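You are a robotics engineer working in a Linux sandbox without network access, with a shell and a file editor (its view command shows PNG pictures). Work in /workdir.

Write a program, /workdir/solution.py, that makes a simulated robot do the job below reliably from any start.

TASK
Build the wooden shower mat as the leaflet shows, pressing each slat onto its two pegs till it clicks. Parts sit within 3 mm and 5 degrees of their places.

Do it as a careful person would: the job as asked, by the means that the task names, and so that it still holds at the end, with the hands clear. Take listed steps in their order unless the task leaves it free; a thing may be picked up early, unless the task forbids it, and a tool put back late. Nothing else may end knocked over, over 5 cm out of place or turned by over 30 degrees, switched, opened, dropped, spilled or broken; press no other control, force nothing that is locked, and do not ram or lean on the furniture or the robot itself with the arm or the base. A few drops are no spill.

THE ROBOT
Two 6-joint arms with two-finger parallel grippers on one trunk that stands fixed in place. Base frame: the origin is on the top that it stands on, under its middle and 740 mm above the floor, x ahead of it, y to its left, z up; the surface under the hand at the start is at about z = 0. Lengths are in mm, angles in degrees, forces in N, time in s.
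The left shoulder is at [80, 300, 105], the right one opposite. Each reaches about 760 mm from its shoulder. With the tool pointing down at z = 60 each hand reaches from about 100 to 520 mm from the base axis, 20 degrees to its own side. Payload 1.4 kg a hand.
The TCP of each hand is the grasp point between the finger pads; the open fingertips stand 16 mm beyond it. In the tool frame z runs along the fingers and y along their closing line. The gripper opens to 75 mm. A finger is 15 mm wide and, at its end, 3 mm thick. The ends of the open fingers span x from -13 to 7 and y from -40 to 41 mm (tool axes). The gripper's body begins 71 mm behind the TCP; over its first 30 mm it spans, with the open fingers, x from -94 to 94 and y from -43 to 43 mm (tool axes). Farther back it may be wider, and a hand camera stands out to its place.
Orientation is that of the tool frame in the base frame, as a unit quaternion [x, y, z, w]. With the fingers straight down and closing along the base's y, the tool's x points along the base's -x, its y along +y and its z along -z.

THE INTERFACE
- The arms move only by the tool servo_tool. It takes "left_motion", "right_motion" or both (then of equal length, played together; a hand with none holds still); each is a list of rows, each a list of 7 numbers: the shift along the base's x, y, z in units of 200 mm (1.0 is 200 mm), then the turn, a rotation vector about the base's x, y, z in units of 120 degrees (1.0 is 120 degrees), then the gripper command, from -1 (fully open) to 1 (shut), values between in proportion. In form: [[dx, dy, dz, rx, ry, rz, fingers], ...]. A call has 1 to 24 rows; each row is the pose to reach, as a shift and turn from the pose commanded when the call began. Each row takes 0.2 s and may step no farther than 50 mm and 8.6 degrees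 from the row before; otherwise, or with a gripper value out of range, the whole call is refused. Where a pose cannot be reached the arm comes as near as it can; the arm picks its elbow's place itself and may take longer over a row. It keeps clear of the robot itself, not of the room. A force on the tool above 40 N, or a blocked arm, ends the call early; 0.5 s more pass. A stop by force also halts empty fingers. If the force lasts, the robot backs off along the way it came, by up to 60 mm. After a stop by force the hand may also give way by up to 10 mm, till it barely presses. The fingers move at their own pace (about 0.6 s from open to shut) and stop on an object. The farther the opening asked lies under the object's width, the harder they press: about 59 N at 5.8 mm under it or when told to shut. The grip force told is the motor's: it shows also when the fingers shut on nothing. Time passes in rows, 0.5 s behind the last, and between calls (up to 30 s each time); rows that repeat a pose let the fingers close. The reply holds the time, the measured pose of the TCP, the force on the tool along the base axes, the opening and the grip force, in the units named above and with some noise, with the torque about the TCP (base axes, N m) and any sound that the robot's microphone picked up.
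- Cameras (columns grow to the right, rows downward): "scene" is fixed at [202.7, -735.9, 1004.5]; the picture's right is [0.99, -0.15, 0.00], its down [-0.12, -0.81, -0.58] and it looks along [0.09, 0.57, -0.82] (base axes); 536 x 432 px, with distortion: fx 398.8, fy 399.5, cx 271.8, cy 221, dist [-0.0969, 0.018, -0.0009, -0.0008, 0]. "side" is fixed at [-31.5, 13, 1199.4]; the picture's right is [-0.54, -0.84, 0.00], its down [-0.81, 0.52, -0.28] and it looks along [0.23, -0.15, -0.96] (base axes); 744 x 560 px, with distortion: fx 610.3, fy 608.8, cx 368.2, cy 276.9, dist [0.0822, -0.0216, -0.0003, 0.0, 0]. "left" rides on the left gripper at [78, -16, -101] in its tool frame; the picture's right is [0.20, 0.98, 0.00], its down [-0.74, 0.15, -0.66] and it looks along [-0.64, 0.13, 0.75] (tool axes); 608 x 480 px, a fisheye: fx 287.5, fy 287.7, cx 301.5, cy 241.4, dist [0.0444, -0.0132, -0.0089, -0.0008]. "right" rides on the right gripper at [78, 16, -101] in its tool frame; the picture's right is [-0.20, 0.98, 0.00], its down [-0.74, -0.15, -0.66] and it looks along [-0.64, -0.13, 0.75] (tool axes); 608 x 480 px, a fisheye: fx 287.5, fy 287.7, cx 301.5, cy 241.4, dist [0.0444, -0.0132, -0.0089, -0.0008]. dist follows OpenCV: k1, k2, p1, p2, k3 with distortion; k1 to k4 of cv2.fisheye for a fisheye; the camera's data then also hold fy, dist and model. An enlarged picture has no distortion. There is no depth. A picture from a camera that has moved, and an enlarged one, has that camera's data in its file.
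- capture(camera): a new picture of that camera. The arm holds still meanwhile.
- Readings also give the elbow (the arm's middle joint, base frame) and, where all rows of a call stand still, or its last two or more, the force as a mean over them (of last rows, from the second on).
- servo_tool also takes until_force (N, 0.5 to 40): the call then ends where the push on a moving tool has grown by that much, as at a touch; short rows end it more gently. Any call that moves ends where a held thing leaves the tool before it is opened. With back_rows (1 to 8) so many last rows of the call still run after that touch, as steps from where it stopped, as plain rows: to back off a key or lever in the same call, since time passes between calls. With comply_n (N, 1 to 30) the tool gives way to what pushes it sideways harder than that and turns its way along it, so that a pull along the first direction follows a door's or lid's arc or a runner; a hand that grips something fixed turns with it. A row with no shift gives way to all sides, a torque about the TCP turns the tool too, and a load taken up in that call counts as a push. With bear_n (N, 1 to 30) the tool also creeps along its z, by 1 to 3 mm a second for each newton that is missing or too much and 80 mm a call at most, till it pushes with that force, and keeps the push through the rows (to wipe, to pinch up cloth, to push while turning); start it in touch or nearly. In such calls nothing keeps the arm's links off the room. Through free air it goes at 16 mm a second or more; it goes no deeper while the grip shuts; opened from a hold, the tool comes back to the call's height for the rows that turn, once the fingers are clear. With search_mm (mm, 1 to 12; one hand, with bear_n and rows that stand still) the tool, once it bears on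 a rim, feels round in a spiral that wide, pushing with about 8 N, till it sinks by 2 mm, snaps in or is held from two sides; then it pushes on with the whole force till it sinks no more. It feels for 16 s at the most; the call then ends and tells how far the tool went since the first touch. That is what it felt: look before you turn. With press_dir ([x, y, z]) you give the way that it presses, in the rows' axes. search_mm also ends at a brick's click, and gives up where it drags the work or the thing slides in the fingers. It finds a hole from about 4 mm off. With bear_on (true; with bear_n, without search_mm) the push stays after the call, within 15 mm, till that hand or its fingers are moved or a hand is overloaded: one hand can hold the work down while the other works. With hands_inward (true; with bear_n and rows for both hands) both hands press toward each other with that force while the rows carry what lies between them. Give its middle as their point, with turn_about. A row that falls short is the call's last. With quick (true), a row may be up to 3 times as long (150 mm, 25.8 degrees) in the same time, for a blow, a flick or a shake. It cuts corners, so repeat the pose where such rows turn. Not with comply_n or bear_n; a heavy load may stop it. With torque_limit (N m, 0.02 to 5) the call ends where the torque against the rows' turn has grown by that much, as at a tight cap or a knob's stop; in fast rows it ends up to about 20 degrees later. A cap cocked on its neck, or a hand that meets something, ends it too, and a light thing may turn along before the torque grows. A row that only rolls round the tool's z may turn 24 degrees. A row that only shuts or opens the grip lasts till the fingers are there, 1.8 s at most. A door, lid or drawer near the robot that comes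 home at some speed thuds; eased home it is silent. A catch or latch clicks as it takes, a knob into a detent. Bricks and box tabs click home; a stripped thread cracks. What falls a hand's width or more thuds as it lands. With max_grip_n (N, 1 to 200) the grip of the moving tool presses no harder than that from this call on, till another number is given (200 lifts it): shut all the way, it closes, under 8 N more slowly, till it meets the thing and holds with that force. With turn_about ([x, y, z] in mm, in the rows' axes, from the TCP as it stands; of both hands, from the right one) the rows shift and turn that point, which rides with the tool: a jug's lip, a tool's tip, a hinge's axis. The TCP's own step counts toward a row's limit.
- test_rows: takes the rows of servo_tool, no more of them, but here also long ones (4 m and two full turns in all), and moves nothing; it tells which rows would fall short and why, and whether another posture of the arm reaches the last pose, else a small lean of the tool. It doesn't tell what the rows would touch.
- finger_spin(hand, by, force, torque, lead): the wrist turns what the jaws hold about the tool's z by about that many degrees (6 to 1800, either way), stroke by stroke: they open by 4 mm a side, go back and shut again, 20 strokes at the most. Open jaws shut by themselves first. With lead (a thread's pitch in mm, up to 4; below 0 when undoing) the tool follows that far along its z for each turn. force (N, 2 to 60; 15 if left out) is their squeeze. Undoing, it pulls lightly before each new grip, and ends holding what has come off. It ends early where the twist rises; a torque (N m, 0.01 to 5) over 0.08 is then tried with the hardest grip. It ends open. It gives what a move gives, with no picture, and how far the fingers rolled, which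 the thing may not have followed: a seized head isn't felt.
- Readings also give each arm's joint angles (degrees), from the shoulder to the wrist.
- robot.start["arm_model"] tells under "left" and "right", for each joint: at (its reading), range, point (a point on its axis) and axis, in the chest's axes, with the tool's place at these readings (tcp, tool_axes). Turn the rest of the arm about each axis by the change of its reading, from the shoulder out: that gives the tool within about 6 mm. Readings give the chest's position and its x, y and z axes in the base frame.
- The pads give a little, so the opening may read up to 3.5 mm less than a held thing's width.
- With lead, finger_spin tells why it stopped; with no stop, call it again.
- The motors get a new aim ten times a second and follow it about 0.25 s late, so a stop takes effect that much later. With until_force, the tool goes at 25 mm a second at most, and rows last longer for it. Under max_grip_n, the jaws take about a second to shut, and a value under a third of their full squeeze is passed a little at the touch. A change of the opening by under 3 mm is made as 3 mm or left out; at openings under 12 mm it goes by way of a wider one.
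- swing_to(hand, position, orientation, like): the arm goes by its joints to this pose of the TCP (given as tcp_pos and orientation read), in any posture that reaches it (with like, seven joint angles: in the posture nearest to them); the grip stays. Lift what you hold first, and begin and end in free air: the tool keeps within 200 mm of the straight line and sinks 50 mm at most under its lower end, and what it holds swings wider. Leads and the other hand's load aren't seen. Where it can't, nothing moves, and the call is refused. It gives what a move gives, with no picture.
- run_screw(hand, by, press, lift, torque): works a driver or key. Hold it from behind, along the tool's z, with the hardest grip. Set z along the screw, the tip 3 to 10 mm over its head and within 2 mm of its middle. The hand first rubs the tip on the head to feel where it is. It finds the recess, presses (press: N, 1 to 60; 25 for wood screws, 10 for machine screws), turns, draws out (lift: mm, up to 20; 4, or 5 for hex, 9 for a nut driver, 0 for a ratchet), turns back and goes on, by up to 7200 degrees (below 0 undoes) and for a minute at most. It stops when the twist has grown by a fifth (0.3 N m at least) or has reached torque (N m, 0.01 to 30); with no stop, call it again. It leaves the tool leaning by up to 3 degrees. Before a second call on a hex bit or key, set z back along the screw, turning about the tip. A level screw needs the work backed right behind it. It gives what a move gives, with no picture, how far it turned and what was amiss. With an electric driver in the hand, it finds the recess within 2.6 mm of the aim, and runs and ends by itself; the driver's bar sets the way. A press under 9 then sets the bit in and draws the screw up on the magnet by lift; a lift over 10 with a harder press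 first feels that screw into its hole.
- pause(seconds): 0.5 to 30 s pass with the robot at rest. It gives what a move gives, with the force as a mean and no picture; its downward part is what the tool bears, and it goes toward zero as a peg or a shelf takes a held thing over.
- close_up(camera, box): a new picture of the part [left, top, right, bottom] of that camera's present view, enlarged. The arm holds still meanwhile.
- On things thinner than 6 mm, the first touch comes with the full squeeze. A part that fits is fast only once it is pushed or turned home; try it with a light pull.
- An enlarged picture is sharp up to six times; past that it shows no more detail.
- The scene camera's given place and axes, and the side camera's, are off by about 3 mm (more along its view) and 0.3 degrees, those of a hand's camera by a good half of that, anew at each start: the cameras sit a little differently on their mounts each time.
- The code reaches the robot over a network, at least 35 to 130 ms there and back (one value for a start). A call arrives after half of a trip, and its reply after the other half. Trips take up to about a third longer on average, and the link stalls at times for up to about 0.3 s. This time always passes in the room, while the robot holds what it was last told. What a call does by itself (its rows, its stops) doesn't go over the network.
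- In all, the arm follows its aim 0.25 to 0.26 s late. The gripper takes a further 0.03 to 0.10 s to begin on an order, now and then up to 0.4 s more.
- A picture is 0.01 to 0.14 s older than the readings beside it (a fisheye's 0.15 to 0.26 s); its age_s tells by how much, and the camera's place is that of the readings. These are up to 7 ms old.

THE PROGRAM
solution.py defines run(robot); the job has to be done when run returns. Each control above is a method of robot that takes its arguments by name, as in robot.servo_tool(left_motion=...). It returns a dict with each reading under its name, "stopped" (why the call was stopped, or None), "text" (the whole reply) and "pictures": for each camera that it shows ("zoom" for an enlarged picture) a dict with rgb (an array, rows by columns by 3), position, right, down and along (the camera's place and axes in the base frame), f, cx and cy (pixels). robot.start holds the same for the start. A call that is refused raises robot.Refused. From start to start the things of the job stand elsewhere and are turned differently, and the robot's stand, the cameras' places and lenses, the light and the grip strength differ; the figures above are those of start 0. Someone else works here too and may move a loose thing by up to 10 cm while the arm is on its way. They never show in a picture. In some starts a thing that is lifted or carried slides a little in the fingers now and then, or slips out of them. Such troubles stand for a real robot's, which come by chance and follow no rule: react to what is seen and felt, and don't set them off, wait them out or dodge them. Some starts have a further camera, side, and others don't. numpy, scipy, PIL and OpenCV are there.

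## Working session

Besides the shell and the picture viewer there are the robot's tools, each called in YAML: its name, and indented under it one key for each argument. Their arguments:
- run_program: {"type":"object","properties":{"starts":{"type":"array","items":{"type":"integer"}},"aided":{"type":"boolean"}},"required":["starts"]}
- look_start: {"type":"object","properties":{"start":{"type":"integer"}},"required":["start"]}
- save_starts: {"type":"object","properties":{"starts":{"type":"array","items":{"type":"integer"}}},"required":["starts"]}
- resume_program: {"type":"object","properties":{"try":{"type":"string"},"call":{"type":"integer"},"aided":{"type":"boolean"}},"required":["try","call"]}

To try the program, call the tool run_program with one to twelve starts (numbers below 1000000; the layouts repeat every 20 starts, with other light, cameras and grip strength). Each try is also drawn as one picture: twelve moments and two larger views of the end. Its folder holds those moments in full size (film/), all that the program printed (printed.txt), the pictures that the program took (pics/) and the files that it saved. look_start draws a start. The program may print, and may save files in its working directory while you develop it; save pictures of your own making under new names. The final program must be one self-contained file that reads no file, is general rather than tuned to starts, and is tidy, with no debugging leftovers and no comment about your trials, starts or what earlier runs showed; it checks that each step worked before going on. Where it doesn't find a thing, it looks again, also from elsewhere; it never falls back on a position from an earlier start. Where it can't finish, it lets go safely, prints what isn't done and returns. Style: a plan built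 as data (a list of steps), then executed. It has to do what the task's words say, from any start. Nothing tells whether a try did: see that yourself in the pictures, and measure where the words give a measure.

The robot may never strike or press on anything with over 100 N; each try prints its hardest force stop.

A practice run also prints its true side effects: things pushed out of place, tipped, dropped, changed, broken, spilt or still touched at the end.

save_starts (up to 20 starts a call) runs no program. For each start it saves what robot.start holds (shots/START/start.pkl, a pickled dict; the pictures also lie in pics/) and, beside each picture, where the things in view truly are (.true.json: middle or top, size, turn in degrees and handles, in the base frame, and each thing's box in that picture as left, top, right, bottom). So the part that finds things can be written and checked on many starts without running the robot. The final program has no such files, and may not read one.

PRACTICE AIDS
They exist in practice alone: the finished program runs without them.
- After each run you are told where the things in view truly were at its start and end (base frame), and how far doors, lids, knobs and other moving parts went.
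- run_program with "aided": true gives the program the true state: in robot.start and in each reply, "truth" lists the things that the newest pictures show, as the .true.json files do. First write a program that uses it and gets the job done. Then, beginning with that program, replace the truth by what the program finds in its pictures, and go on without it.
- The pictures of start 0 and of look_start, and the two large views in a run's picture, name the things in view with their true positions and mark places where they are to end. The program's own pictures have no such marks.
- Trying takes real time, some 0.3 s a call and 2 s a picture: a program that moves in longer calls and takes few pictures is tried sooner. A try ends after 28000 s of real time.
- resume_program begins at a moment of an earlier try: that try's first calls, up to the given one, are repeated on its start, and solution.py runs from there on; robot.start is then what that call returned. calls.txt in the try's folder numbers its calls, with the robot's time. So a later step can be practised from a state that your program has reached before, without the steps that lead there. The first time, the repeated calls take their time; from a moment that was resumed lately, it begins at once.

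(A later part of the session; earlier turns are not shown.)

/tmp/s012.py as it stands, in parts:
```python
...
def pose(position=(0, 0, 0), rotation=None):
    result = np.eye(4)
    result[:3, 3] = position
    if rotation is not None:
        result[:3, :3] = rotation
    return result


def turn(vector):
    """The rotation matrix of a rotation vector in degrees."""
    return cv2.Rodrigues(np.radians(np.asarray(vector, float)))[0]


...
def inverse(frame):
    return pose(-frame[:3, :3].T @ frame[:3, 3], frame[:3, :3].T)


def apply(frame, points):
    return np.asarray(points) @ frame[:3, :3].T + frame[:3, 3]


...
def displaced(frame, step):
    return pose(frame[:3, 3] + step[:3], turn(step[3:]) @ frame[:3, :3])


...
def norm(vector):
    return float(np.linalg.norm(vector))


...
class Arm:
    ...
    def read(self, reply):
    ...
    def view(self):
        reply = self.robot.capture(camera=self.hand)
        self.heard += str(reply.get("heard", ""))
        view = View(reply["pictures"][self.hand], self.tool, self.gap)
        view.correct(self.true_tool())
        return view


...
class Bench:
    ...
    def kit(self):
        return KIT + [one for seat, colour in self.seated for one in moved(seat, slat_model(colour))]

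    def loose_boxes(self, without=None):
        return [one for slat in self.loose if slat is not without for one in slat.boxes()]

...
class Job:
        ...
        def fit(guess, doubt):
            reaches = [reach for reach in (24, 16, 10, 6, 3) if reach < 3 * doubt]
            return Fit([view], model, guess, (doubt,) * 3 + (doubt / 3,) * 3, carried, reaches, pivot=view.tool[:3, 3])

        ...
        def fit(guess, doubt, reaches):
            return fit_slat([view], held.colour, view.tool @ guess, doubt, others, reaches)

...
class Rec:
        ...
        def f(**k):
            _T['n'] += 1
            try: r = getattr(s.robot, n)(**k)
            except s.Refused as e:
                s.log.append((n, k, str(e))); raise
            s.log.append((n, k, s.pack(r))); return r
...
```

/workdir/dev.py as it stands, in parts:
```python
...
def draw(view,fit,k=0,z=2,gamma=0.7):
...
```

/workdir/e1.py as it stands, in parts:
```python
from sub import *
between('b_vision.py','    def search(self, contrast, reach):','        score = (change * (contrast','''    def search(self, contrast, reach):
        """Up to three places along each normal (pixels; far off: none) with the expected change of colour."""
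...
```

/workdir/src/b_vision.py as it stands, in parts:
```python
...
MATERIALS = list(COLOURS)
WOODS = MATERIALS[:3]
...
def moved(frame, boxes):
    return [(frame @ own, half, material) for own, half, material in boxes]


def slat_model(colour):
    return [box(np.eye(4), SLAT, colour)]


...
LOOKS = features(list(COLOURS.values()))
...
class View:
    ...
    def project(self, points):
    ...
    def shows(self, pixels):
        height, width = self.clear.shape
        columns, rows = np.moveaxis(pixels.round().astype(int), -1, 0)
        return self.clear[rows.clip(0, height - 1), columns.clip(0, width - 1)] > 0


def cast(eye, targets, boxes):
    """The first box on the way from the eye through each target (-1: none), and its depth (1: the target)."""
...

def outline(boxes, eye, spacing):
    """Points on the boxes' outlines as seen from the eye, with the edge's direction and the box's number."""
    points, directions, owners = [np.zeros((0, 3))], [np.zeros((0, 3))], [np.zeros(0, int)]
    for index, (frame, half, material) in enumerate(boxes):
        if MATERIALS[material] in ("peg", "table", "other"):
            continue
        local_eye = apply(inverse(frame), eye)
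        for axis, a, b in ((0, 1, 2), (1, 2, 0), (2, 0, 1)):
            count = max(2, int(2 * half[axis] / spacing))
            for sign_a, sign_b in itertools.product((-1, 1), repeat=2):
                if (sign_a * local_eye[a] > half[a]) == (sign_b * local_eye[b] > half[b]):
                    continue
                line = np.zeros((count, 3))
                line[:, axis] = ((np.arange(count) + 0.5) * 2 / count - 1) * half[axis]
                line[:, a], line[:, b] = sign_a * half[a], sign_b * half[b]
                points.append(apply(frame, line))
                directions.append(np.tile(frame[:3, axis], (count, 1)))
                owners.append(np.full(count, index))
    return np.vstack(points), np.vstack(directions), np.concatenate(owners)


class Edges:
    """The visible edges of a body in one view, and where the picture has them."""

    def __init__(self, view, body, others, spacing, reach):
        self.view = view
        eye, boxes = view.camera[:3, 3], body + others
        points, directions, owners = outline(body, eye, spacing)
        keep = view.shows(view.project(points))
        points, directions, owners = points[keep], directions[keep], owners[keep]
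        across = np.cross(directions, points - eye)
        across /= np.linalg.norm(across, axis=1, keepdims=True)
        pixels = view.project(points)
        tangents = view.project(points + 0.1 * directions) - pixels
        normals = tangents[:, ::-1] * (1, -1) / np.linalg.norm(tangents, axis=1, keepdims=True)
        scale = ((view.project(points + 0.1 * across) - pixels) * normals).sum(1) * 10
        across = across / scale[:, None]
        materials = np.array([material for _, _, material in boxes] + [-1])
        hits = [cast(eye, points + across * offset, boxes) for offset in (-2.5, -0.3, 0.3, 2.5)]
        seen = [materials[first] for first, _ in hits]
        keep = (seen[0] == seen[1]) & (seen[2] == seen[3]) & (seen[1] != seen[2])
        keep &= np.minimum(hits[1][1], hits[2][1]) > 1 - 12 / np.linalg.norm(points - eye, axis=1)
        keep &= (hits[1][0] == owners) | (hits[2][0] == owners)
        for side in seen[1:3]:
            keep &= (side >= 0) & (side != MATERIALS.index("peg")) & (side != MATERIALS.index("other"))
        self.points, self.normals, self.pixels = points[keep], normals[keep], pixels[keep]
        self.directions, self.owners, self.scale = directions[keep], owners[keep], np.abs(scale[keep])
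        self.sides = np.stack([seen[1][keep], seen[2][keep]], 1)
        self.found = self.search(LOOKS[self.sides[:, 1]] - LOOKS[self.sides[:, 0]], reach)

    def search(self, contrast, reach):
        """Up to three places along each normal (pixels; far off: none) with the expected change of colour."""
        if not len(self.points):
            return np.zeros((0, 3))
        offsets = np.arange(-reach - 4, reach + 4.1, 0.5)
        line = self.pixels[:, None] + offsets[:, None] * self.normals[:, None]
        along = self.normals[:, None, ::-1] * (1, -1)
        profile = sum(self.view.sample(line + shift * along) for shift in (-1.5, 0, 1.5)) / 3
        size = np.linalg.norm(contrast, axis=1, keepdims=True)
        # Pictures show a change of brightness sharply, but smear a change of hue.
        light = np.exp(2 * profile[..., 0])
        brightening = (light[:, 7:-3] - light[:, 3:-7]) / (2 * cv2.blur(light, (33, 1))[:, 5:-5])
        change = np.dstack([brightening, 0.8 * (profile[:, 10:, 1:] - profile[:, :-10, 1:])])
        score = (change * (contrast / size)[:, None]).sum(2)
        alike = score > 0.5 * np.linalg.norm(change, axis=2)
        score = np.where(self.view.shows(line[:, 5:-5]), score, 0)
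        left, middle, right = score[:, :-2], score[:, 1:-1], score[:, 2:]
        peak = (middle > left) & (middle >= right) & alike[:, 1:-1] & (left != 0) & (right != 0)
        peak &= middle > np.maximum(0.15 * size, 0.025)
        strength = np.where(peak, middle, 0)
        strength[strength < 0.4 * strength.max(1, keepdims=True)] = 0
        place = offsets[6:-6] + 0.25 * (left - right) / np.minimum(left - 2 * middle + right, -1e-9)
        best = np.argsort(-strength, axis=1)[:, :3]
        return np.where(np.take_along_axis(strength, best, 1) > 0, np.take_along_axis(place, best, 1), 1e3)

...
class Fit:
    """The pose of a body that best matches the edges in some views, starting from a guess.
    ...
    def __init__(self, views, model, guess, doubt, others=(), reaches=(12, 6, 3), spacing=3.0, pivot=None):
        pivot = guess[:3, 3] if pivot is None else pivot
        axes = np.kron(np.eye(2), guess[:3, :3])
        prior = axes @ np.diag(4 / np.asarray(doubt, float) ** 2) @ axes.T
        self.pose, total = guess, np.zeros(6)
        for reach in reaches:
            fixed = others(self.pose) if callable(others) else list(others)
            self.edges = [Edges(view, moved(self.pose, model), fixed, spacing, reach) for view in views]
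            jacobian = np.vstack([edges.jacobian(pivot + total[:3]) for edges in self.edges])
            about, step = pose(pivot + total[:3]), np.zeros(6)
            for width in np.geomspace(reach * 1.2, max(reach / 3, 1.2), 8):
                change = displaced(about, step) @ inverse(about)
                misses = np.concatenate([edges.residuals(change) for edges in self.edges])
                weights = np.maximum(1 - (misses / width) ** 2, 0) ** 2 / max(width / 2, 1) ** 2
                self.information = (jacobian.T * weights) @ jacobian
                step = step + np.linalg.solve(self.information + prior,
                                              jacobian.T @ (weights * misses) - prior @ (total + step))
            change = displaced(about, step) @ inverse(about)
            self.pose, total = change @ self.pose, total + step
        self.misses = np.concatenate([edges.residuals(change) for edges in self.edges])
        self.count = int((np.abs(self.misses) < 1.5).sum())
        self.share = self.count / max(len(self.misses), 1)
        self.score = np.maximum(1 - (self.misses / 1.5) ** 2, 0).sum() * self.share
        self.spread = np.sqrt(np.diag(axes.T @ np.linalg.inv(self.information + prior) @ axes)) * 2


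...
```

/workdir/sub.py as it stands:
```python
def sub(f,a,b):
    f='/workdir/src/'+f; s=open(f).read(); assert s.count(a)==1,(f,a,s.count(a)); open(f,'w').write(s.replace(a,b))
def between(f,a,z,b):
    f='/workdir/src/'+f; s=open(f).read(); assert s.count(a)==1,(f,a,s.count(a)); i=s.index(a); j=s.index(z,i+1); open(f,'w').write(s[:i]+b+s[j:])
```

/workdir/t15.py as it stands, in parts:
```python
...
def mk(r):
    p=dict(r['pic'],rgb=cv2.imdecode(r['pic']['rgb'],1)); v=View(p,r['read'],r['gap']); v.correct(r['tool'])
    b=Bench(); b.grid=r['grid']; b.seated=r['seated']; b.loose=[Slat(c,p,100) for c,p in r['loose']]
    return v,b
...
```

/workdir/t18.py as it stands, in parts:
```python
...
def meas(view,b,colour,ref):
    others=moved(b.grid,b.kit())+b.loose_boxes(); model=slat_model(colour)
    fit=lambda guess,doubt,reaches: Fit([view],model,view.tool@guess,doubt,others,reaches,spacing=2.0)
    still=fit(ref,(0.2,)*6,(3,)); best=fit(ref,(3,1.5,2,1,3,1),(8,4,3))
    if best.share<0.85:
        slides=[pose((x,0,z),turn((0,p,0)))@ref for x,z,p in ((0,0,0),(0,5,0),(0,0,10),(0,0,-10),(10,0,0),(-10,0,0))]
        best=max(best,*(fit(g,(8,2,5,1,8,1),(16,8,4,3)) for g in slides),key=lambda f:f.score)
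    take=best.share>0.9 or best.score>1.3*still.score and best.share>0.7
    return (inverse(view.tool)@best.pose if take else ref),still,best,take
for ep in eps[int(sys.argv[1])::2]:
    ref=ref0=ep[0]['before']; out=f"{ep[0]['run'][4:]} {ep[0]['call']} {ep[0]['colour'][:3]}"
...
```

```bash
cd /workdir && cat > e2.py <<'E'
from sub import *
sub('b_vision.py','''        for side in seen[1:3]:
            keep &= (side >= 0) & (side != MATERIALS.index("peg")) & (side != MATERIALS.index("other"))
''','''        for side in seen[1:3]:
            keep &= (side >= 0) & (side != MATERIALS.index("peg")) & (side != MATERIALS.index("other"))
        # The shaded flank of another slat is too dark to tell an edge by.
        tops = np.array([np.r_[frame[:3, 2], -frame[:3, 2] @ frame[:3, 3] - half[2]] for frame, half, _ in boxes])
        for (first, depth), side in zip(hits[1:3], seen[1:3]):
            spots = eye + (points - eye) * np.minimum(depth, 1e3)[:, None]
            under_top = (tops[first, :3] * spots).sum(1) + tops[first, 3] < -1.5
            keep &= ~(under_top & (first != owners) & (side < len(WOODS)))
''')
E
python e2.py; sed -i 's/^for ep in eps\[int(sys.argv\[1\])::2\]:/for ep in [e for e in eps if e[0]["colour"]!="cream"][int(sys.argv[1])::2]:/' t18.py; (python t18.py 0 > v/o0.txt & python t18.py 1 > v/o1.txt; wait); sort -k3,3 -k1,1 -k2,2n v/o0.txt v/o1.txt
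```

```text
start0 450 bro |h48 97/96*0.3,0.5,-0.1,-0 |h23 90/95*0.3,0.3,0.2,1 |h20 98/96*0.5,0.6,0.3,1 |h15 95/92*0.8,0.3,0.3,1 |h16 93/93*0.9,0.3,0.8,2 |h7 91/94*0.5,0.4,0.3,1 |h7 95/97*0.3,0.4,0.2,1 |h23 100/100*0.4,0.4,0.6,1 |h9 97/95*0.3,0.3,0.7,2 |h17 93/94*0.3,0.3,0.2,1 |h14 93/96*0.8,0.2,0.5,2 |h7 96/96*0.7,0.2,0.4,2 |h7 76/94*0.1,0.1,0.1,2 |h24 93/98*0.5,0.2,0.2,2
start0 590 bro |h42 81/94*-1.7,-0.0,0.4,-0 |h23 95/96*-1.4,0.2,0.6,-0 |h14 97/99*-1.8,0.1,1.1,-1 |h14 95/95*-1.6,0.1,1.3,-1 |h6 71/84*-1.3,0.2,-4.5,-2 |h5 76/84*-1.0,0.0,-5.1,-3 |h18 26/90*-1.7,0.4,1.0,-1 |h25 90/97*-1.9,-0.3,0.1,-0 |h24 97/100*-1.5,0.1,0.2,-0 |h17 97/95*-1.6,-0.0,0.3,-0 |h15 90/91*-1.4,0.1,0.0,-0 |h10 76/86 -1.1,-0.0,-0.3,0 |h7 69/87*-1.8,0.1,-1.4,1 |h3 83/86 -1.6,0.1,-1.4,2
start0 724 bro |h45 58/99*-1.2,0.1,1.4,-3 |h22 100/99*-1.2,-0.1,1.4,-3 |h14 86/84 -1.1,0.2,2.0,-4 |h14 71/74 -1.3,0.1,3.2,-5 |h14 65/90*-0.2,0.0,1.4,-4 |h11 68/96*-0.9,0.1,0.7,-2 |h7 83/91*-1.0,0.3,0.9,-2 |h8 88/87 -1.0,0.3,1.3,-1 |h20 100/100*-0.9,0.2,1.0,-2 |h16 99/99*-1.0,0.1,1.0,-2 |h10 76/96*-0.8,0.2,-0.4,-1 |h16 93/96*-1.1,0.3,-0.3,-1 |h2 93/90 -0.9,0.5,-0.6,-0 |h1 88/92*-0.8,0.4,-0.3,-1
start0 844 bro |h40 18/91*-0.2,0.1,4.6,-1 |h22 82/93*-3.1,0.0,5.1,-0 |h23 92/93*-2.9,-0.0,5.5,-0 |h14 80/81 -3.0,-0.4,5.2,-0 |h13 71/86*-3.4,0.3,5.4,-0 |h11 76/85*-0.5,-0.0,4.6,-2 |h9 65/77*-2.9,0.1,4.7,0 |h3 27/90*0.3,-0.1,1.8,4
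start9 513 bro |h50 84/85 0.5,0.2,0.0,1 |h22 92/94*0.2,-0.3,-0.3,1 |h15 96/95*0.5,-0.3,-0.4,2 |h1 79/92*-0.0,-0.2,-1.3,0
start9 546 bro |h37 32/88*2.3,-0.1,3.6,1 |h24 88/87 2.2,-0.4,4.4,0 |h12 75/75 2.5,-0.7,3.4,1 |h8 95/77 1.9,-0.1,4.9,-1 |h10 96/96*1.9,-0.1,4.1,-0 |h10 94/92*1.7,-1.1,4.4,-0 |h1 51/77*2.3,-0.6,4.6,3
start9 596 bro |h48 98/98*-0.0,-0.0,0.0,0 |h25 95/97*0.0,0.3,-0.7,0 |h15 97/95*0.3,0.1,-0.1,0 |h2 93/93*-0.0,0.1,-0.4,1
start0 231 ora |h43 77/98*0.3,0.1,-1.4,-1 |h27 88/95*0.4,0.2,-1.5,0 |h12 90/91*0.8,0.4,-1.4,0 |h12 93/99*0.4,-0.2,-1.0,-0 |h15 98/96*0.3,0.4,-1.1,-0
start0 269 ora |h47 39/97*0.4,-0.7,-0.9,1 |h22 91/98*0.5,-0.5,-0.8,-0 |h14 93/95*0.3,-0.2,-0.7,-0 |h3 76/95*0.8,-0.3,-1.2,-1
start0 303 ora |h46 79/96*-1.5,-0.1,0.5,0 |h24 80/100*-1.7,-0.2,0.1,-1 |h16 99/99*-1.5,-0.1,-0.4,-0 |h15 99/99*-1.3,-0.1,-0.1,-0 |h15 97/96*-1.3,0.1,-0.2,-0 |h14 100/100*-1.3,-0.2,-0.3,-0 |h8 96/96*-1.5,-0.0,-1.3,-0 |h8 96/96*-1.6,-0.0,-1.4,-0 |h21 100/99*-1.4,-0.2,-1.2,0 |h15 97/99*-1.3,-0.2,-0.8,-0 |h10 98/99*-1.7,-0.1,-0.9,-1 |h9 100/99*-1.9,-0.1,-1.3,-1 |h21 69/100*-1.6,-0.4,-0.8,-0 |h15 97/97*-1.7,-0.1,-0.8,0
start0 386 ora |h48 84/95*0.2,0.1,0.1,0 |h29 100/100*0.1,-0.2,-0.0,0 |h16 99/99*0.0,-0.1,-0.5,-0 |h30 96/95*0.0,-0.5,-0.4,-0 |h21 93/97*0.1,-0.5,-0.9,-1 |h21 97/97*0.3,-0.4,-0.9,-1 |h9 72/98*-0.5,-0.4,-0.8,-2 |h5 49/95*0.1,-0.6,1.2,-7 |h1 94/95*0.1,-0.3,1.2,-7
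start9 248 ora |h49 91/90*0.6,-0.3,-0.1,0 |h18 81/90*1.0,0.2,-1.7,1 |h18 76/97*0.7,-0.2,-0.5,0 |h4 99/95*0.5,-0.3,-0.2,-0 |h9 97/92*0.8,-0.6,0.1,0 |h6 94/96*0.8,-0.4,-0.4,0 |h7 96/98*0.9,-0.3,-0.3,0 |h0 96/95*0.8,-0.5,-0.3,0
start9 302 ora |h44 51/97*2.6,0.0,2.6,-0 |h20 70/92*2.4,-0.2,4.7,2 |h14 98/97*2.2,-0.2,4.4,2 |h14 99/97*2.3,-0.3,4.4,2 |h8 89/98*1.9,-0.0,5.0,1 |h8 96/96*1.8,-0.2,5.0,1 |h20 81/94*2.6,-0.0,4.6,1 |h13 95/97*2.0,-0.5,4.5,1 |h9 88/96*2.6,-0.2,4.2,1 |h9 96/96*2.4,-0.2,4.1,1 |h23 96/98*2.4,0.0,3.9,1 |h15 98/98*2.3,-0.1,4.4,1 |h8 100/98*2.2,-0.3,4.6,2 |h8 100/98*2.0,-0.3,4.7,2
start9 401 ora |h49 69/90*0.3,-0.5,-1.3,0 |h23 93/94*0.6,-0.3,-0.9,0 |h14 98/99*0.8,0.1,-0.9,1 |h14 94/96*0.6,0.1,-0.9,1 |h14 97/94*0.5,-0.3,-0.9,1 |h2 91/93*0.5,-0.2,-0.9,1
start9 439 ora |h49 27/96*-0.6,1.4,1.1,0 |h24 81/94*-0.6,1.2,1.2,-1 |h14 92/91*-0.5,1.0,1.0,-1 |h5 53/99*-0.5,1.2,-1.9,1 |h2 97/98*-0.2,1.1,-2.3,0
start9 474 ora |h48 12/100*0.8,-1.1,-0.1,0 |h21 94/100*1.2,-1.1,-0.8,1 |h22 94/99*0.7,-1.7,-0.7,1 |h17 99/100*0.7,-1.7,-1.0,1 |h1 90/95*0.2,-1.9,-1.7,-0
```

```bash
cd /workdir && python - <<'E'
s=open('t18.py').read()
i=s.index("    still=fit(ref"); j=s.index("for ep in")
s=s[:i]+'''    still=best=fit(ref,(1,1,1.5,1,2,1),(3,3)); take=best.share>0.88
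    if not take:
        slides=[pose((x,0,z),turn((0,p,0)))@ref for x,z,p in ((0,0,0),(0,5,0),(0,0,10),(0,0,-10),(10,0,0),(-10,0,0))]
        best=max(*(fit(g,(5,2,4,1,6,1),(r,4,3)) for g in slides for r in (6,14)),key=lambda f:f.score*f.share)
        take=best.share>0.75 and best.share>still.share+0.15
    return (inverse(view.tool)@best.pose if take else ref),still,best,take
'''+s[j:]
s=s.replace('e[0]["colour"]!="cream"','e[0]["colour"]=="brown" or e[0]["call"] in (32,68,107,386,439,302)')
open('t18.py','w').write(s)
E
(python t18.py 0 > v/o0.txt & python t18.py 1 > v/o1.txt; wait); sort -k3,3 -k1,1 -k2,2n v/o0.txt v/o1.txt
```

```text
start0 450 bro |h48 94/94*0.3,0.5,-0.1,-0 |h24 95/95*0.3,0.3,0.0,0 |h20 96/96*0.4,0.5,0.1,0 |h16 93/93*0.8,0.3,0.1,1 |h16 93/93*0.8,0.2,0.5,1 |h7 93/93*0.5,0.3,0.2,1 |h7 96/96*0.3,0.4,0.1,1 |h23 99/99*0.4,0.4,0.5,1 |h9 95/95*0.3,0.2,0.6,2 |h17 94/94*0.3,0.3,0.3,1 |h14 96/96*0.7,0.2,0.4,2 |h7 95/95*0.7,0.2,0.3,1 |h7 94/94*0.1,0.1,0.1,2 |h24 97/97*0.5,0.2,0.2,2
start0 590 bro |h42 97/97*-1.6,-0.1,0.1,-1 |h23 96/96*-1.4,0.2,0.4,-0 |h15 99/99*-1.7,0.1,0.6,-0 |h15 97/97*-1.6,0.1,0.6,-1 |h2 76/91*-1.7,0.2,-0.9,2 |h1 89/89*-1.6,0.2,-0.9,2 |h18 95/95*-1.6,0.2,0.6,-0 |h25 98/98*-1.9,-0.3,0.0,-0 |h24 98/98*-1.6,0.0,0.1,-0 |h17 95/95*-1.6,-0.0,0.2,-0 |h15 91/91*-1.5,0.1,0.0,-0 |h10 79/87 -1.1,-0.0,-0.4,0 |h6 84/87 -1.8,0.1,-1.6,2 |h1 85/89 -1.7,0.4,-0.3,3
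start0 724 bro |h46 99/99*-1.2,0.1,1.3,-3 |h22 97/97*-1.2,-0.1,1.3,-3 |h14 83/84 -1.0,0.2,2.1,-4 |h14 72/74 -1.3,0.1,3.3,-5 |h14 72/70 -0.8,0.1,0.6,-2 |h11 96/96*-0.9,0.1,0.7,-2 |h7 86/85 -0.9,-0.3,-0.8,1 |h8 86/88 -1.1,0.7,-0.1,-3 |h20 100/100*-0.9,0.2,1.0,-2 |h16 99/99*-1.0,0.1,1.0,-2 |h10 96/96*-0.8,0.2,-0.3,-1 |h16 96/96*-1.1,0.3,-0.2,-1 |h2 88/91 -0.8,0.6,-0.2,-0 |h1 92/92*-0.8,0.4,-0.4,-1
start0 844 bro |h45 80/91 -0.2,0.1,4.6,-1 |h27 75/84 -0.5,-0.1,4.6,-2 |h24 72/91*-2.8,-0.0,4.9,-0 |h14 80/81 -3.0,-0.4,5.3,-0 |h14 88/88 -3.2,0.4,4.3,0 |h11 72/74 -3.1,0.2,4.5,-0 |h9 80/81 -2.9,0.2,4.8,0 |h3 54/81*0.2,-0.2,1.9,4
start9 513 bro |h50 87/90 0.4,-0.0,-0.8,-0 |h22 94/94*0.2,-0.3,-0.4,1 |h15 94/94*0.5,-0.4,-0.5,1 |h1 92/92*-0.0,-0.2,-1.1,1
start9 546 bro |h36 43/84*2.3,-0.2,3.8,1 |h24 82/96 2.1,-0.9,4.8,0 |h11 77/76 2.5,-0.7,3.8,1 |h8 82/79 1.7,-0.1,6.0,-1 |h10 98/98*1.9,-0.1,4.0,-0 |h10 91/91*1.7,-0.9,4.2,-0 |h1 58/83*2.3,-0.5,4.7,3
start9 596 bro |h48 97/97*-0.0,-0.1,0.0,0 |h25 97/97*0.0,0.2,-0.6,0 |h15 96/96*0.3,0.1,-0.1,0 |h2 93/93*-0.0,0.1,-0.4,0
start0 68 cre |h49 15/100*-2.3,-3.5,1.4,-0 |h20 98/98*-2.5,-3.4,1.3,-0 |h14 99/99*-2.3,-3.6,1.0,-0 |h2 100/100*-2.5,-3.4,1.1,-0
start0 107 cre |h39 66/99*0.2,0.1,4.4,-2 |h22 99/99*0.2,0.1,4.3,-2 |h13 90/90*-0.1,0.1,4.3,-2 |h13 94/94*0.1,0.1,4.4,-2 |h0 100/100*-0.1,0.3,4.7,-2
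start9 32 cre |h40 64/100*8.8,-0.8,0.0,-1 |h22 99/99*9.2,-1.3,-0.4,-1 |h13 98/98*8.6,-1.5,-0.7,-1 |h1 99/99*8.7,-1.3,-1.0,-2
start0 386 ora |h49 94/94*0.2,0.1,-0.0,0 |h29 100/100*0.1,-0.2,-0.0,0 |h16 99/99*0.0,-0.1,-0.4,0 |h30 94/94*0.1,-0.4,-0.3,-0 |h21 93/93*0.2,-0.4,-0.7,-0 |h20 94/94*0.4,-0.3,-0.6,-1 |h9 97/97*-0.4,-0.4,-0.6,-1 |h5 53/96*0.0,-0.8,0.6,-8 |h2 95/95*0.1,-0.5,0.8,-7
start9 302 ora |h42 76/98*2.3,-0.3,4.9,3 |h20 90/90*2.3,-0.2,4.8,2 |h14 94/94*2.2,-0.2,4.4,2 |h14 98/98*2.3,-0.3,4.3,2 |h8 98/98*1.9,-0.0,4.9,1 |h8 97/97*1.8,-0.2,5.0,1 |h20 94/94*2.2,-0.0,4.8,1 |h13 99/99*2.0,-0.4,4.5,1 |h9 98/98*2.5,-0.2,4.2,1 |h9 95/95*2.4,-0.2,4.1,1 |h23 98/98*2.4,0.0,4.0,1 |h15 100/100*2.3,-0.0,4.2,1 |h8 99/99*2.2,-0.3,4.4,2 |h8 100/100*2.0,-0.2,4.5,2
start9 439 ora |h49 96/96*-0.5,1.2,0.7,-0 |h25 94/94*-0.6,1.1,0.9,-0 |h15 91/91*-0.5,1.0,0.8,-1 |h6 65/98*-0.5,1.0,-2.6,0 |h2 99/99*-0.2,1.0,-2.7,0
```

```bash
cd /workdir && cat > t19.py <<'E'
exec(open('t15.py').read().split("if __name__=='__main__':\n  for c")[0])
rs=[r for r in recs if r['run']=='012_start0' and r['call'] in (844,849,854,872)]; ref=rs[0]['before']; rows=[[],[]]
for r in rs:
    v,b=mk(r); others=moved(b.grid,b.kit())+b.loose_boxes()
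    for k,d in enumerate(((-0.2,0.1,4.6,0,-1,0),(-2.9,0,5,0,0,0))):
        f=Fit([v],slat_model('brown'),v.tool@displaced(ref,np.array(d)),(0.1,)*6,others,(3,),spacing=2.0)
        im=draw(v,f,z=3,gamma=0.55); rows[k].append(np.vstack([im[100:420,730:1190],im[820:1020,700:1160]]))
cv2.imwrite('v/a.png',np.vstack([np.hstack(r) for r in rows]))
E
python t19.py
```

```text
(no output)
```

View /workdir/v/a.png

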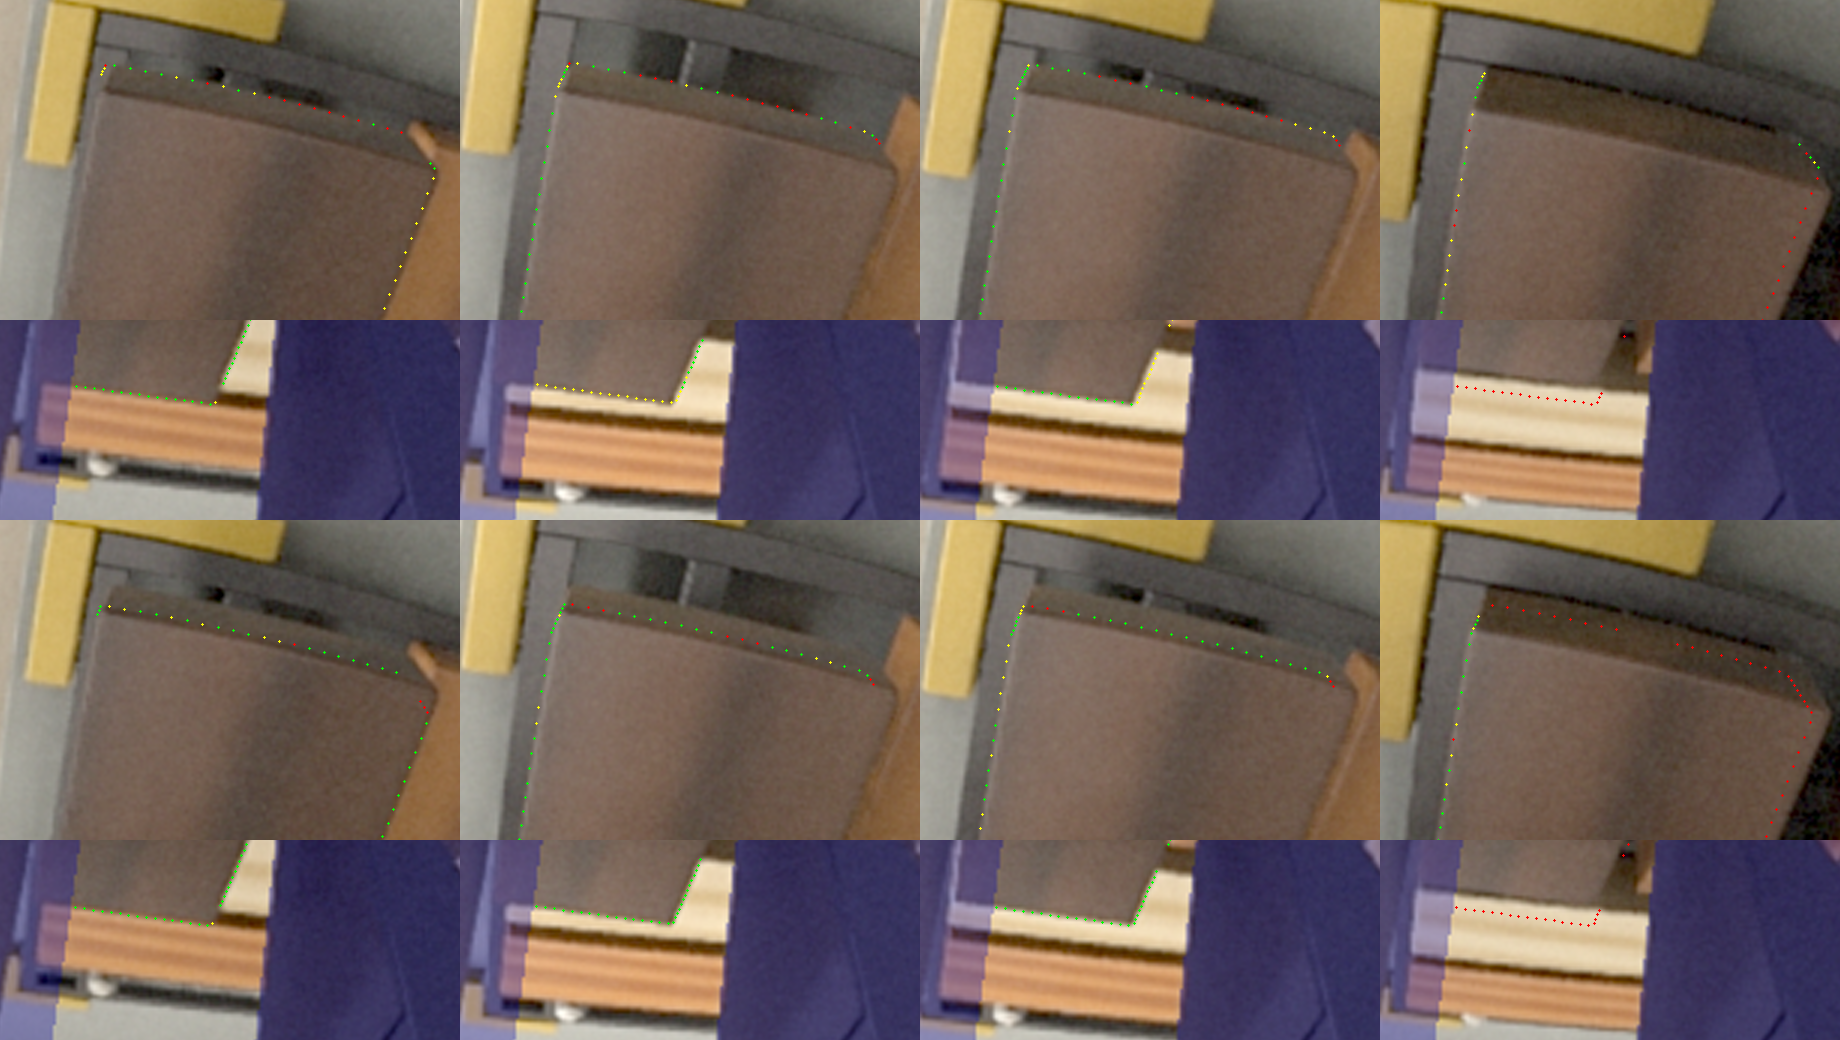

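```bash
cd /workdir && cat > e3.py <<'E'
from sub import *
between('b_vision.py','def outline(boxes, eye, spacing):','    def search(self','''def outline(boxes, eye, spacing):
    """Points on the boxes' outlines as seen from the eye, and on the creases at the ends of slats.

    With each come the edge's direction and the box's number.
    """
    points, directions, owners = [np.zeros((0, 3))], [np.zeros((0, 3))], [np.zeros(0, int)]
    for index, (frame, half, material) in enumerate(boxes):
        if MATERIALS[material] in ("peg", "table", "other"):
            continue
        local_eye = apply(inverse(frame), eye)
        for axis, a, b in ((0, 1, 2), (1, 2, 0), (2, 0, 1)):
            count = max(2, int(2 * half[axis] / spacing))
            for sign_a, sign_b in itertools.product((-1, 1), repeat=2):
                faces_seen = int(sign_a * local_eye[a] > half[a]) + int(sign_b * local_eye[b] > half[b])
                if faces_seen == 1 or (faces_seen == 2 and axis == 1 and MATERIALS[material] in WOODS):
                    line = np.zeros((count, 3))
                    line[:, axis] = ((np.arange(count) + 0.5) * 2 / count - 1) * half[axis]
                    line[:, a], line[:, b] = sign_a * half[a], sign_b * half[b]
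                    points.append(apply(frame, line))
                    directions.append(np.tile(frame[:3, axis], (count, 1)))
                    owners.append(np.full(count, index))
    return np.vstack(points), np.vstack(directions), np.concatenate(owners)


class Edges:
    """The visible edges of a body in one view, and where the picture has them."""

    def __init__(self, view, body, others, spacing, reach):
        self.view = view
        eye, boxes = view.camera[:3, 3], body + others
        points, directions, owners = outline(body, eye, spacing)
        keep = view.shows(view.project(points))
        points, directions, owners = points[keep], directions[keep], owners[keep]
        across = np.cross(directions, points - eye)
        across /= np.linalg.norm(across, axis=1, keepdims=True)
        pixels = view.project(points)
        tangents = view.project(points + 0.1 * directions) - pixels
        normals = tangents[:, ::-1] * (1, -1) / np.linalg.norm(tangents, axis=1, keepdims=True)
        scale = ((view.project(points + 0.1 * across) - pixels) * normals).sum(1) * 10

        # What lies to either side of each point, near and a little farther off.
        targets = points + across / scale[:, None] * np.array([-2.5, -0.3, 0.3, 2.5])[:, None, None]
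        first, depth = (part.reshape(4, -1) for part in cast(eye, targets.reshape(-1, 3), boxes))
        seen = np.array([material for _, _, material in boxes] + [MATERIALS.index("other")])[first]
        tops = np.array([np.r_[frame[:3, 2], frame[:3, 2] @ frame[:3, 3] + half[2]] for frame, half, _ in boxes])
        spots = eye + (targets - eye) * np.minimum(depth, 1e3)[..., None]
        flank = (seen < len(WOODS)) & ((tops[first, :3] * spots).sum(2) < tops[first, 3] - 0.5)
        own = first == owners
        crease = own.all(0) & (flank[0] != flank[3])
        border = (seen[0] == seen[1]) & (seen[2] == seen[3]) & (seen[1] != seen[2]) & own[1:3].any(0)
        border &= ~(np.isin(seen, [MATERIALS.index("peg"), MATERIALS.index("other")]) | flank & ~own)[1:3].any(0)
        keep = (crease | border) & (depth[1:3].min(0) > 1 - 12 / np.linalg.norm(points - eye, axis=1))
        contrast = LOOKS[seen[2]] - LOOKS[seen[1]] + np.outer(crease * (flank[0] - 0.5), (0.3, 0, 0))
        self.points, self.normals, self.pixels = points[keep], normals[keep], pixels[keep]
        self.crease = crease[keep]
        self.found = self.search(contrast[keep], reach)

''')
sub('b_vision.py','''        self.count = int((np.abs(self.misses) < 1.5).sum())
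        self.share = self.count / max(len(self.misses), 1)
''','''        matched = np.abs(self.misses) < 1.5
        self.count = int(matched.sum())
        self.share = self.count / max((matched | ~np.concatenate([edges.crease for edges in self.edges])).sum(), 1)
''')
E
python e3.py; grep -n "\.sides\|\.directions\|\.owners\|\.scale\|\.spread\|\.information" src/[a-z]_*.py | grep -v DBG; (python t18.py 0 > v/o0.txt & python t18.py 1 > v/o1.txt; wait); sort -k3,3 -k1,1 -k2,2n v/o0.txt v/o1.txt; python t17.py src
```

```text
src/b_vision.py:276:                self.information = (jacobian.T * weights) @ jacobian
src/b_vision.py:277:                step = step + np.linalg.solve(self.information + prior,
src/b_vision.py:286:        self.spread = np.sqrt(np.diag(axes.T @ np.linalg.inv(self.information + prior) @ axes)) * 2
start0 450 bro |h49 96/96*0.2,0.4,-0.4,-1 |h24 93/93*0.1,0.0,-0.8,-1 |h21 98/98*0.2,0.1,-1.2,-1 |h17 96/96*0.4,-0.3,-1.4,-1 |h18 94/94*0.4,-0.3,-1.5,-1 |h9 95/95*0.1,-0.3,-1.4,-2 |h9 95/95*-0.1,-0.2,-1.5,-1 |h25 99/99*-0.1,-0.2,-1.3,-1 |h11 91/91*-0.2,-0.4,-1.1,-1 |h19 95/95*0.0,-0.3,-1.4,-1 |h16 96/96*0.3,-0.4,-1.8,-1 |h9 91/91*0.2,-0.5,-1.5,-1 |h9 95/95*-0.4,-0.7,-1.9,-1 |h26 92/92*-0.0,-0.5,-1.8,-1
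start0 590 bro |h43 70/98*-1.7,-0.1,-0.0,-1 |h23 97/97*-1.4,0.1,0.4,-0 |h15 98/98*-1.8,0.1,0.5,-0 |h15 97/97*-1.8,0.2,0.1,0 |h1 80/85 -1.3,-0.1,-1.4,0 |h0 81/89 -1.3,-0.0,-1.5,0 |h18 97/97*-1.7,0.3,0.8,-0 |h25 98/98*-1.9,-0.3,0.0,-0 |h24 99/99*-1.6,0.0,0.1,-0 |h17 96/96*-1.7,0.0,-0.1,0 |h16 95/95*-1.4,0.1,-0.1,0 |h11 85/89 -1.3,-0.1,-0.2,0 |h6 86/87 -1.1,0.1,-1.8,1 |h1 76/91 -1.2,-0.1,-2.8,-0
start0 724 bro |h45 99/99*-1.1,0.2,1.7,-2 |h22 97/97*-1.2,-0.1,1.3,-3 |h14 83/84 -1.1,0.2,2.0,-4 |h14 72/74 -1.3,0.1,3.3,-5 |h14 72/70 -0.8,0.1,0.5,-2 |h11 96/96*-0.9,0.1,0.7,-2 |h7 85/90 -1.2,-0.0,-0.3,-3 |h8 88/88 -1.1,0.7,-0.1,-3 |h20 100/100*-0.9,0.2,1.0,-2 |h16 99/99*-1.0,0.1,1.0,-2 |h10 95/95*-0.8,0.2,-0.3,-1 |h16 96/96*-1.1,0.3,-0.2,-1 |h2 88/91 -0.8,0.6,-0.2,-0 |h1 92/92*-0.8,0.4,-0.5,-1
start0 844 bro |h45 84/92 -0.1,0.4,5.4,-0 |h27 76/87 -0.4,-0.1,3.6,-1 |h23 69/89*-0.6,-0.2,4.8,-1 |h14 86/86 -0.7,-0.5,4.5,-1 |h13 84/85 -1.1,0.2,4.5,-1 |h10 82/82 -0.2,0.1,2.3,-0 |h9 76/80 -0.2,0.1,3.4,-0 |h2 59/87*0.5,-0.4,3.5,5
start9 513 bro |h50 88/89 0.3,-0.2,-1.6,-1 |h22 94/94*0.3,-0.4,-0.9,-0 |h16 96/96*0.5,-0.6,-1.2,-0 |h2 96/96*0.1,-0.6,-2.4,-2
start9 546 bro |h36 43/96*2.4,-0.2,3.7,0 |h24 88/96 2.1,-1.0,5.1,-0 |h11 80/78 2.3,-0.7,4.7,0 |h8 79/81 1.8,-0.2,5.4,-1 |h10 82/84 1.7,-0.2,5.6,-1 |h10 94/94*1.9,-1.0,4.5,-1 |h-0 63/80*2.3,-0.5,5.5,2
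start9 596 bro |h48 97/97*0.0,-0.0,0.0,0 |h25 96/96*0.0,0.2,-0.6,0 |h16 96/96*0.3,0.1,-0.2,0 |h2 93/93*-0.0,0.0,-0.3,1
start0 68 cre |h48 15/100*-2.4,-3.5,1.5,-0 |h20 98/98*-2.7,-3.4,1.3,-0 |h14 99/99*-2.4,-3.6,1.0,-0 |h2 100/100*-2.6,-3.4,1.1,-0
start0 107 cre |h39 66/99*0.3,0.1,4.4,-2 |h22 99/99*0.2,0.1,4.4,-2 |h13 90/90*-0.1,0.1,4.3,-2 |h13 95/95*0.2,0.1,4.4,-2 |h0 100/100*0.0,0.3,4.7,-2
start9 32 cre |h40 64/100*8.7,-0.9,-0.6,-2 |h23 100/100*9.0,-1.4,-1.2,-2 |h14 100/100*8.5,-1.6,-1.4,-2 |h2 100/100*8.7,-1.5,-1.7,-3
start0 386 ora |h49 94/94*0.2,0.1,-0.0,0 |h29 100/100*0.1,-0.2,-0.0,0 |h17 100/100*-0.1,-0.3,-0.9,-1 |h30 98/98*-0.1,-0.6,-0.8,-1 |h22 98/98*0.0,-0.7,-1.4,-1 |h21 96/96*0.2,-0.5,-1.5,-2 |h9 100/100*-0.5,-0.7,-1.5,-3 |h6 53/98*0.1,-0.9,0.4,-8 |h2 98/98*0.1,-0.6,0.3,-8
start9 302 ora |h42 76/98*2.3,-0.3,4.9,3 |h20 85/87 3.0,-0.2,4.7,1 |h14 94/94*2.2,-0.3,4.4,2 |h14 98/98*2.3,-0.4,4.4,2 |h8 93/93*1.9,-0.0,4.9,1 |h8 97/97*1.8,-0.2,5.0,1 |h20 97/97*2.1,-0.0,4.7,1 |h13 99/99*1.9,-0.4,4.5,1 |h9 95/95*2.6,-0.2,4.2,1 |h9 95/95*2.5,-0.2,4.2,1 |h23 98/98*2.4,-0.0,4.0,1 |h15 95/95*2.9,-0.1,4.2,1 |h9 98/98*2.3,-0.3,4.3,1 |h8 98/98*2.0,-0.2,4.4,2
start9 439 ora |h49 96/96*-0.6,1.3,0.9,0 |h25 92/92*-0.7,1.2,0.6,-0 |h15 93/93*-0.6,1.0,0.3,-0 |h5 97/97*-0.2,1.2,-1.7,1 |h2 99/99*-0.1,1.1,-2.2,1
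0 grid [-1.4  1.9] 12 mean [-1.5  1.7 -0.3] sd [0.5 0.5 0.7] 
    left 2093/0.91 1681/0.94 512/0.95    right 2084/0.91 2193/0.95 1115/0.93
    hands 12 mean [-1.2  1.8 -0.6] sd [0.5 0.5 0.8] c/b[-32.  93. -10.]e34
1 grid [-1.1  0.1] 12 mean [-1.   0.3 -0.3] sd [0.7 0.5 0.9] 
    left 2047/0.91 1955/0.93 922/0.84    right 2022/0.92 1901/0.9 820/0.91
    hands 12 mean [-0.9  0.2 -0.7] sd [0.8 0.8 1.1] 
2 grid [-0.6 -3. ] 12 mean [-0.9 -2.9 -0.4] sd [0.6 0.5 0.8] 
    left 2106/0.92 1992/0.97 841/0.92    right 2014/0.92 1841/0.95 939/0.87
    hands 12 mean [-0.8 -2.9 -0.4] sd [0.6 0.6 0.9] 
5 grid [0.8 0.4] 12 mean [ 0.5  0.1 -0.2] sd [0.5 0.3 0.4] 
    left 2134/0.89 1993/0.96 518/0.85    right 2363/0.95 2392/0.98 1008/0.98
    hands 12 mean [ 1.   0.3 -0.9] sd [0.6 0.7 0.8] 
6 grid [3.1 2.5] 12 mean [ 2.8  2.3 -0.2] sd [1.3 0.5 1. ] 
    left 1955/0.85 1888/0.94 404/0.83    right 2298/0.95 2263/0.96 955/0.94
    hands 12 mean [ 2.9  2.1 -0.7] sd [1.6 0.7 1.2] 
9 grid [-1.8  2.3] 12 mean [-2.1  2.3 -0.3] sd [0.6 1.  0.7] 
    left 2083/0.91 1938/0.93 557/0.82    right 2008/0.91 1902/0.95 736/0.87
    hands 12 mean [-2.   2.4 -0.6] sd [1.  1.  0.8] c/c[-109.  -36.   -6.]e40
10 grid [2.9 0.2] 12 mean [ 2.7  0.2 -0.5] sd [0.6 0.2 0.7] 
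    left 1922/0.9 1678/0.96 346/0.93    right 2365/0.97 2291/0.95 1391/0.98
    hands 11 mean [ 3.1  0.1 -1.1] sd [0.7 0.6 1. ] o/o[-34.   7.  -2.]e75
11 grid [1.4 3.1] 12 mean [ 1.4  3.2 -0.9] sd [0.4 0.4 0.9] 
    left 2085/0.89 2328/0.92 1285/0.92    right 1797/0.89 1631/0.96 407/0.94
    hands 12 mean [ 1.5  3.2 -1.1] sd [0.6 0.6 0.7] c/b[-95.  48. -12.]e37
12 grid [-6.4 -2.1] 12 mean [-6.4 -2.  -0.3] sd [0.7 0.4 0.4] o/o[-8. -3.  0.]e314 o/o[-8. -2. -0.]e343 b/b[-8. -2. -1.]e364 c/c[-8. -2. -0.]e350
    left 2014/0.84 1883/0.88 531/0.84    right 2041/0.88 1946/0.9 798/0.93
    hands 12 mean [-6.1 -2.3 -0.5] sd [1.  0.5 0.8] c/c[-8. -2. -0.]e350 b/b[-8. -2. -1.]e159 o/o[-8. -1. -1.]e137 o/o[-11.  -0.   0.]e87 b/b[-9. -2. -1.]e126
17 grid [2.  5.4] 12 mean [ 1.6  5.3 -0.3] sd [0.5 0.5 0.5] 
    left 1902/0.85 1893/0.93 881/0.89    right 2023/0.88 2062/0.97 790/0.95
    hands 12 mean [ 1.7  5.3 -0.8] sd [2.5 0.6 1.2] c/c[-106.   57.   -5.]e39 c/c[-106.  -37.   -6.]e51
18 grid [ 1.4 -1.3] 12 mean [ 1.  -1.4 -0.1] sd [0.5 0.4 0.5] 
    left 2011/0.84 1813/0.86 807/0.88    right 1991/0.85 1707/0.92 650/0.93
    hands 12 mean [ 1.1 -1.3 -0.7] sd [2.1 0.4 1.2] c/c[-105.  -48.  -12.]e45
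```

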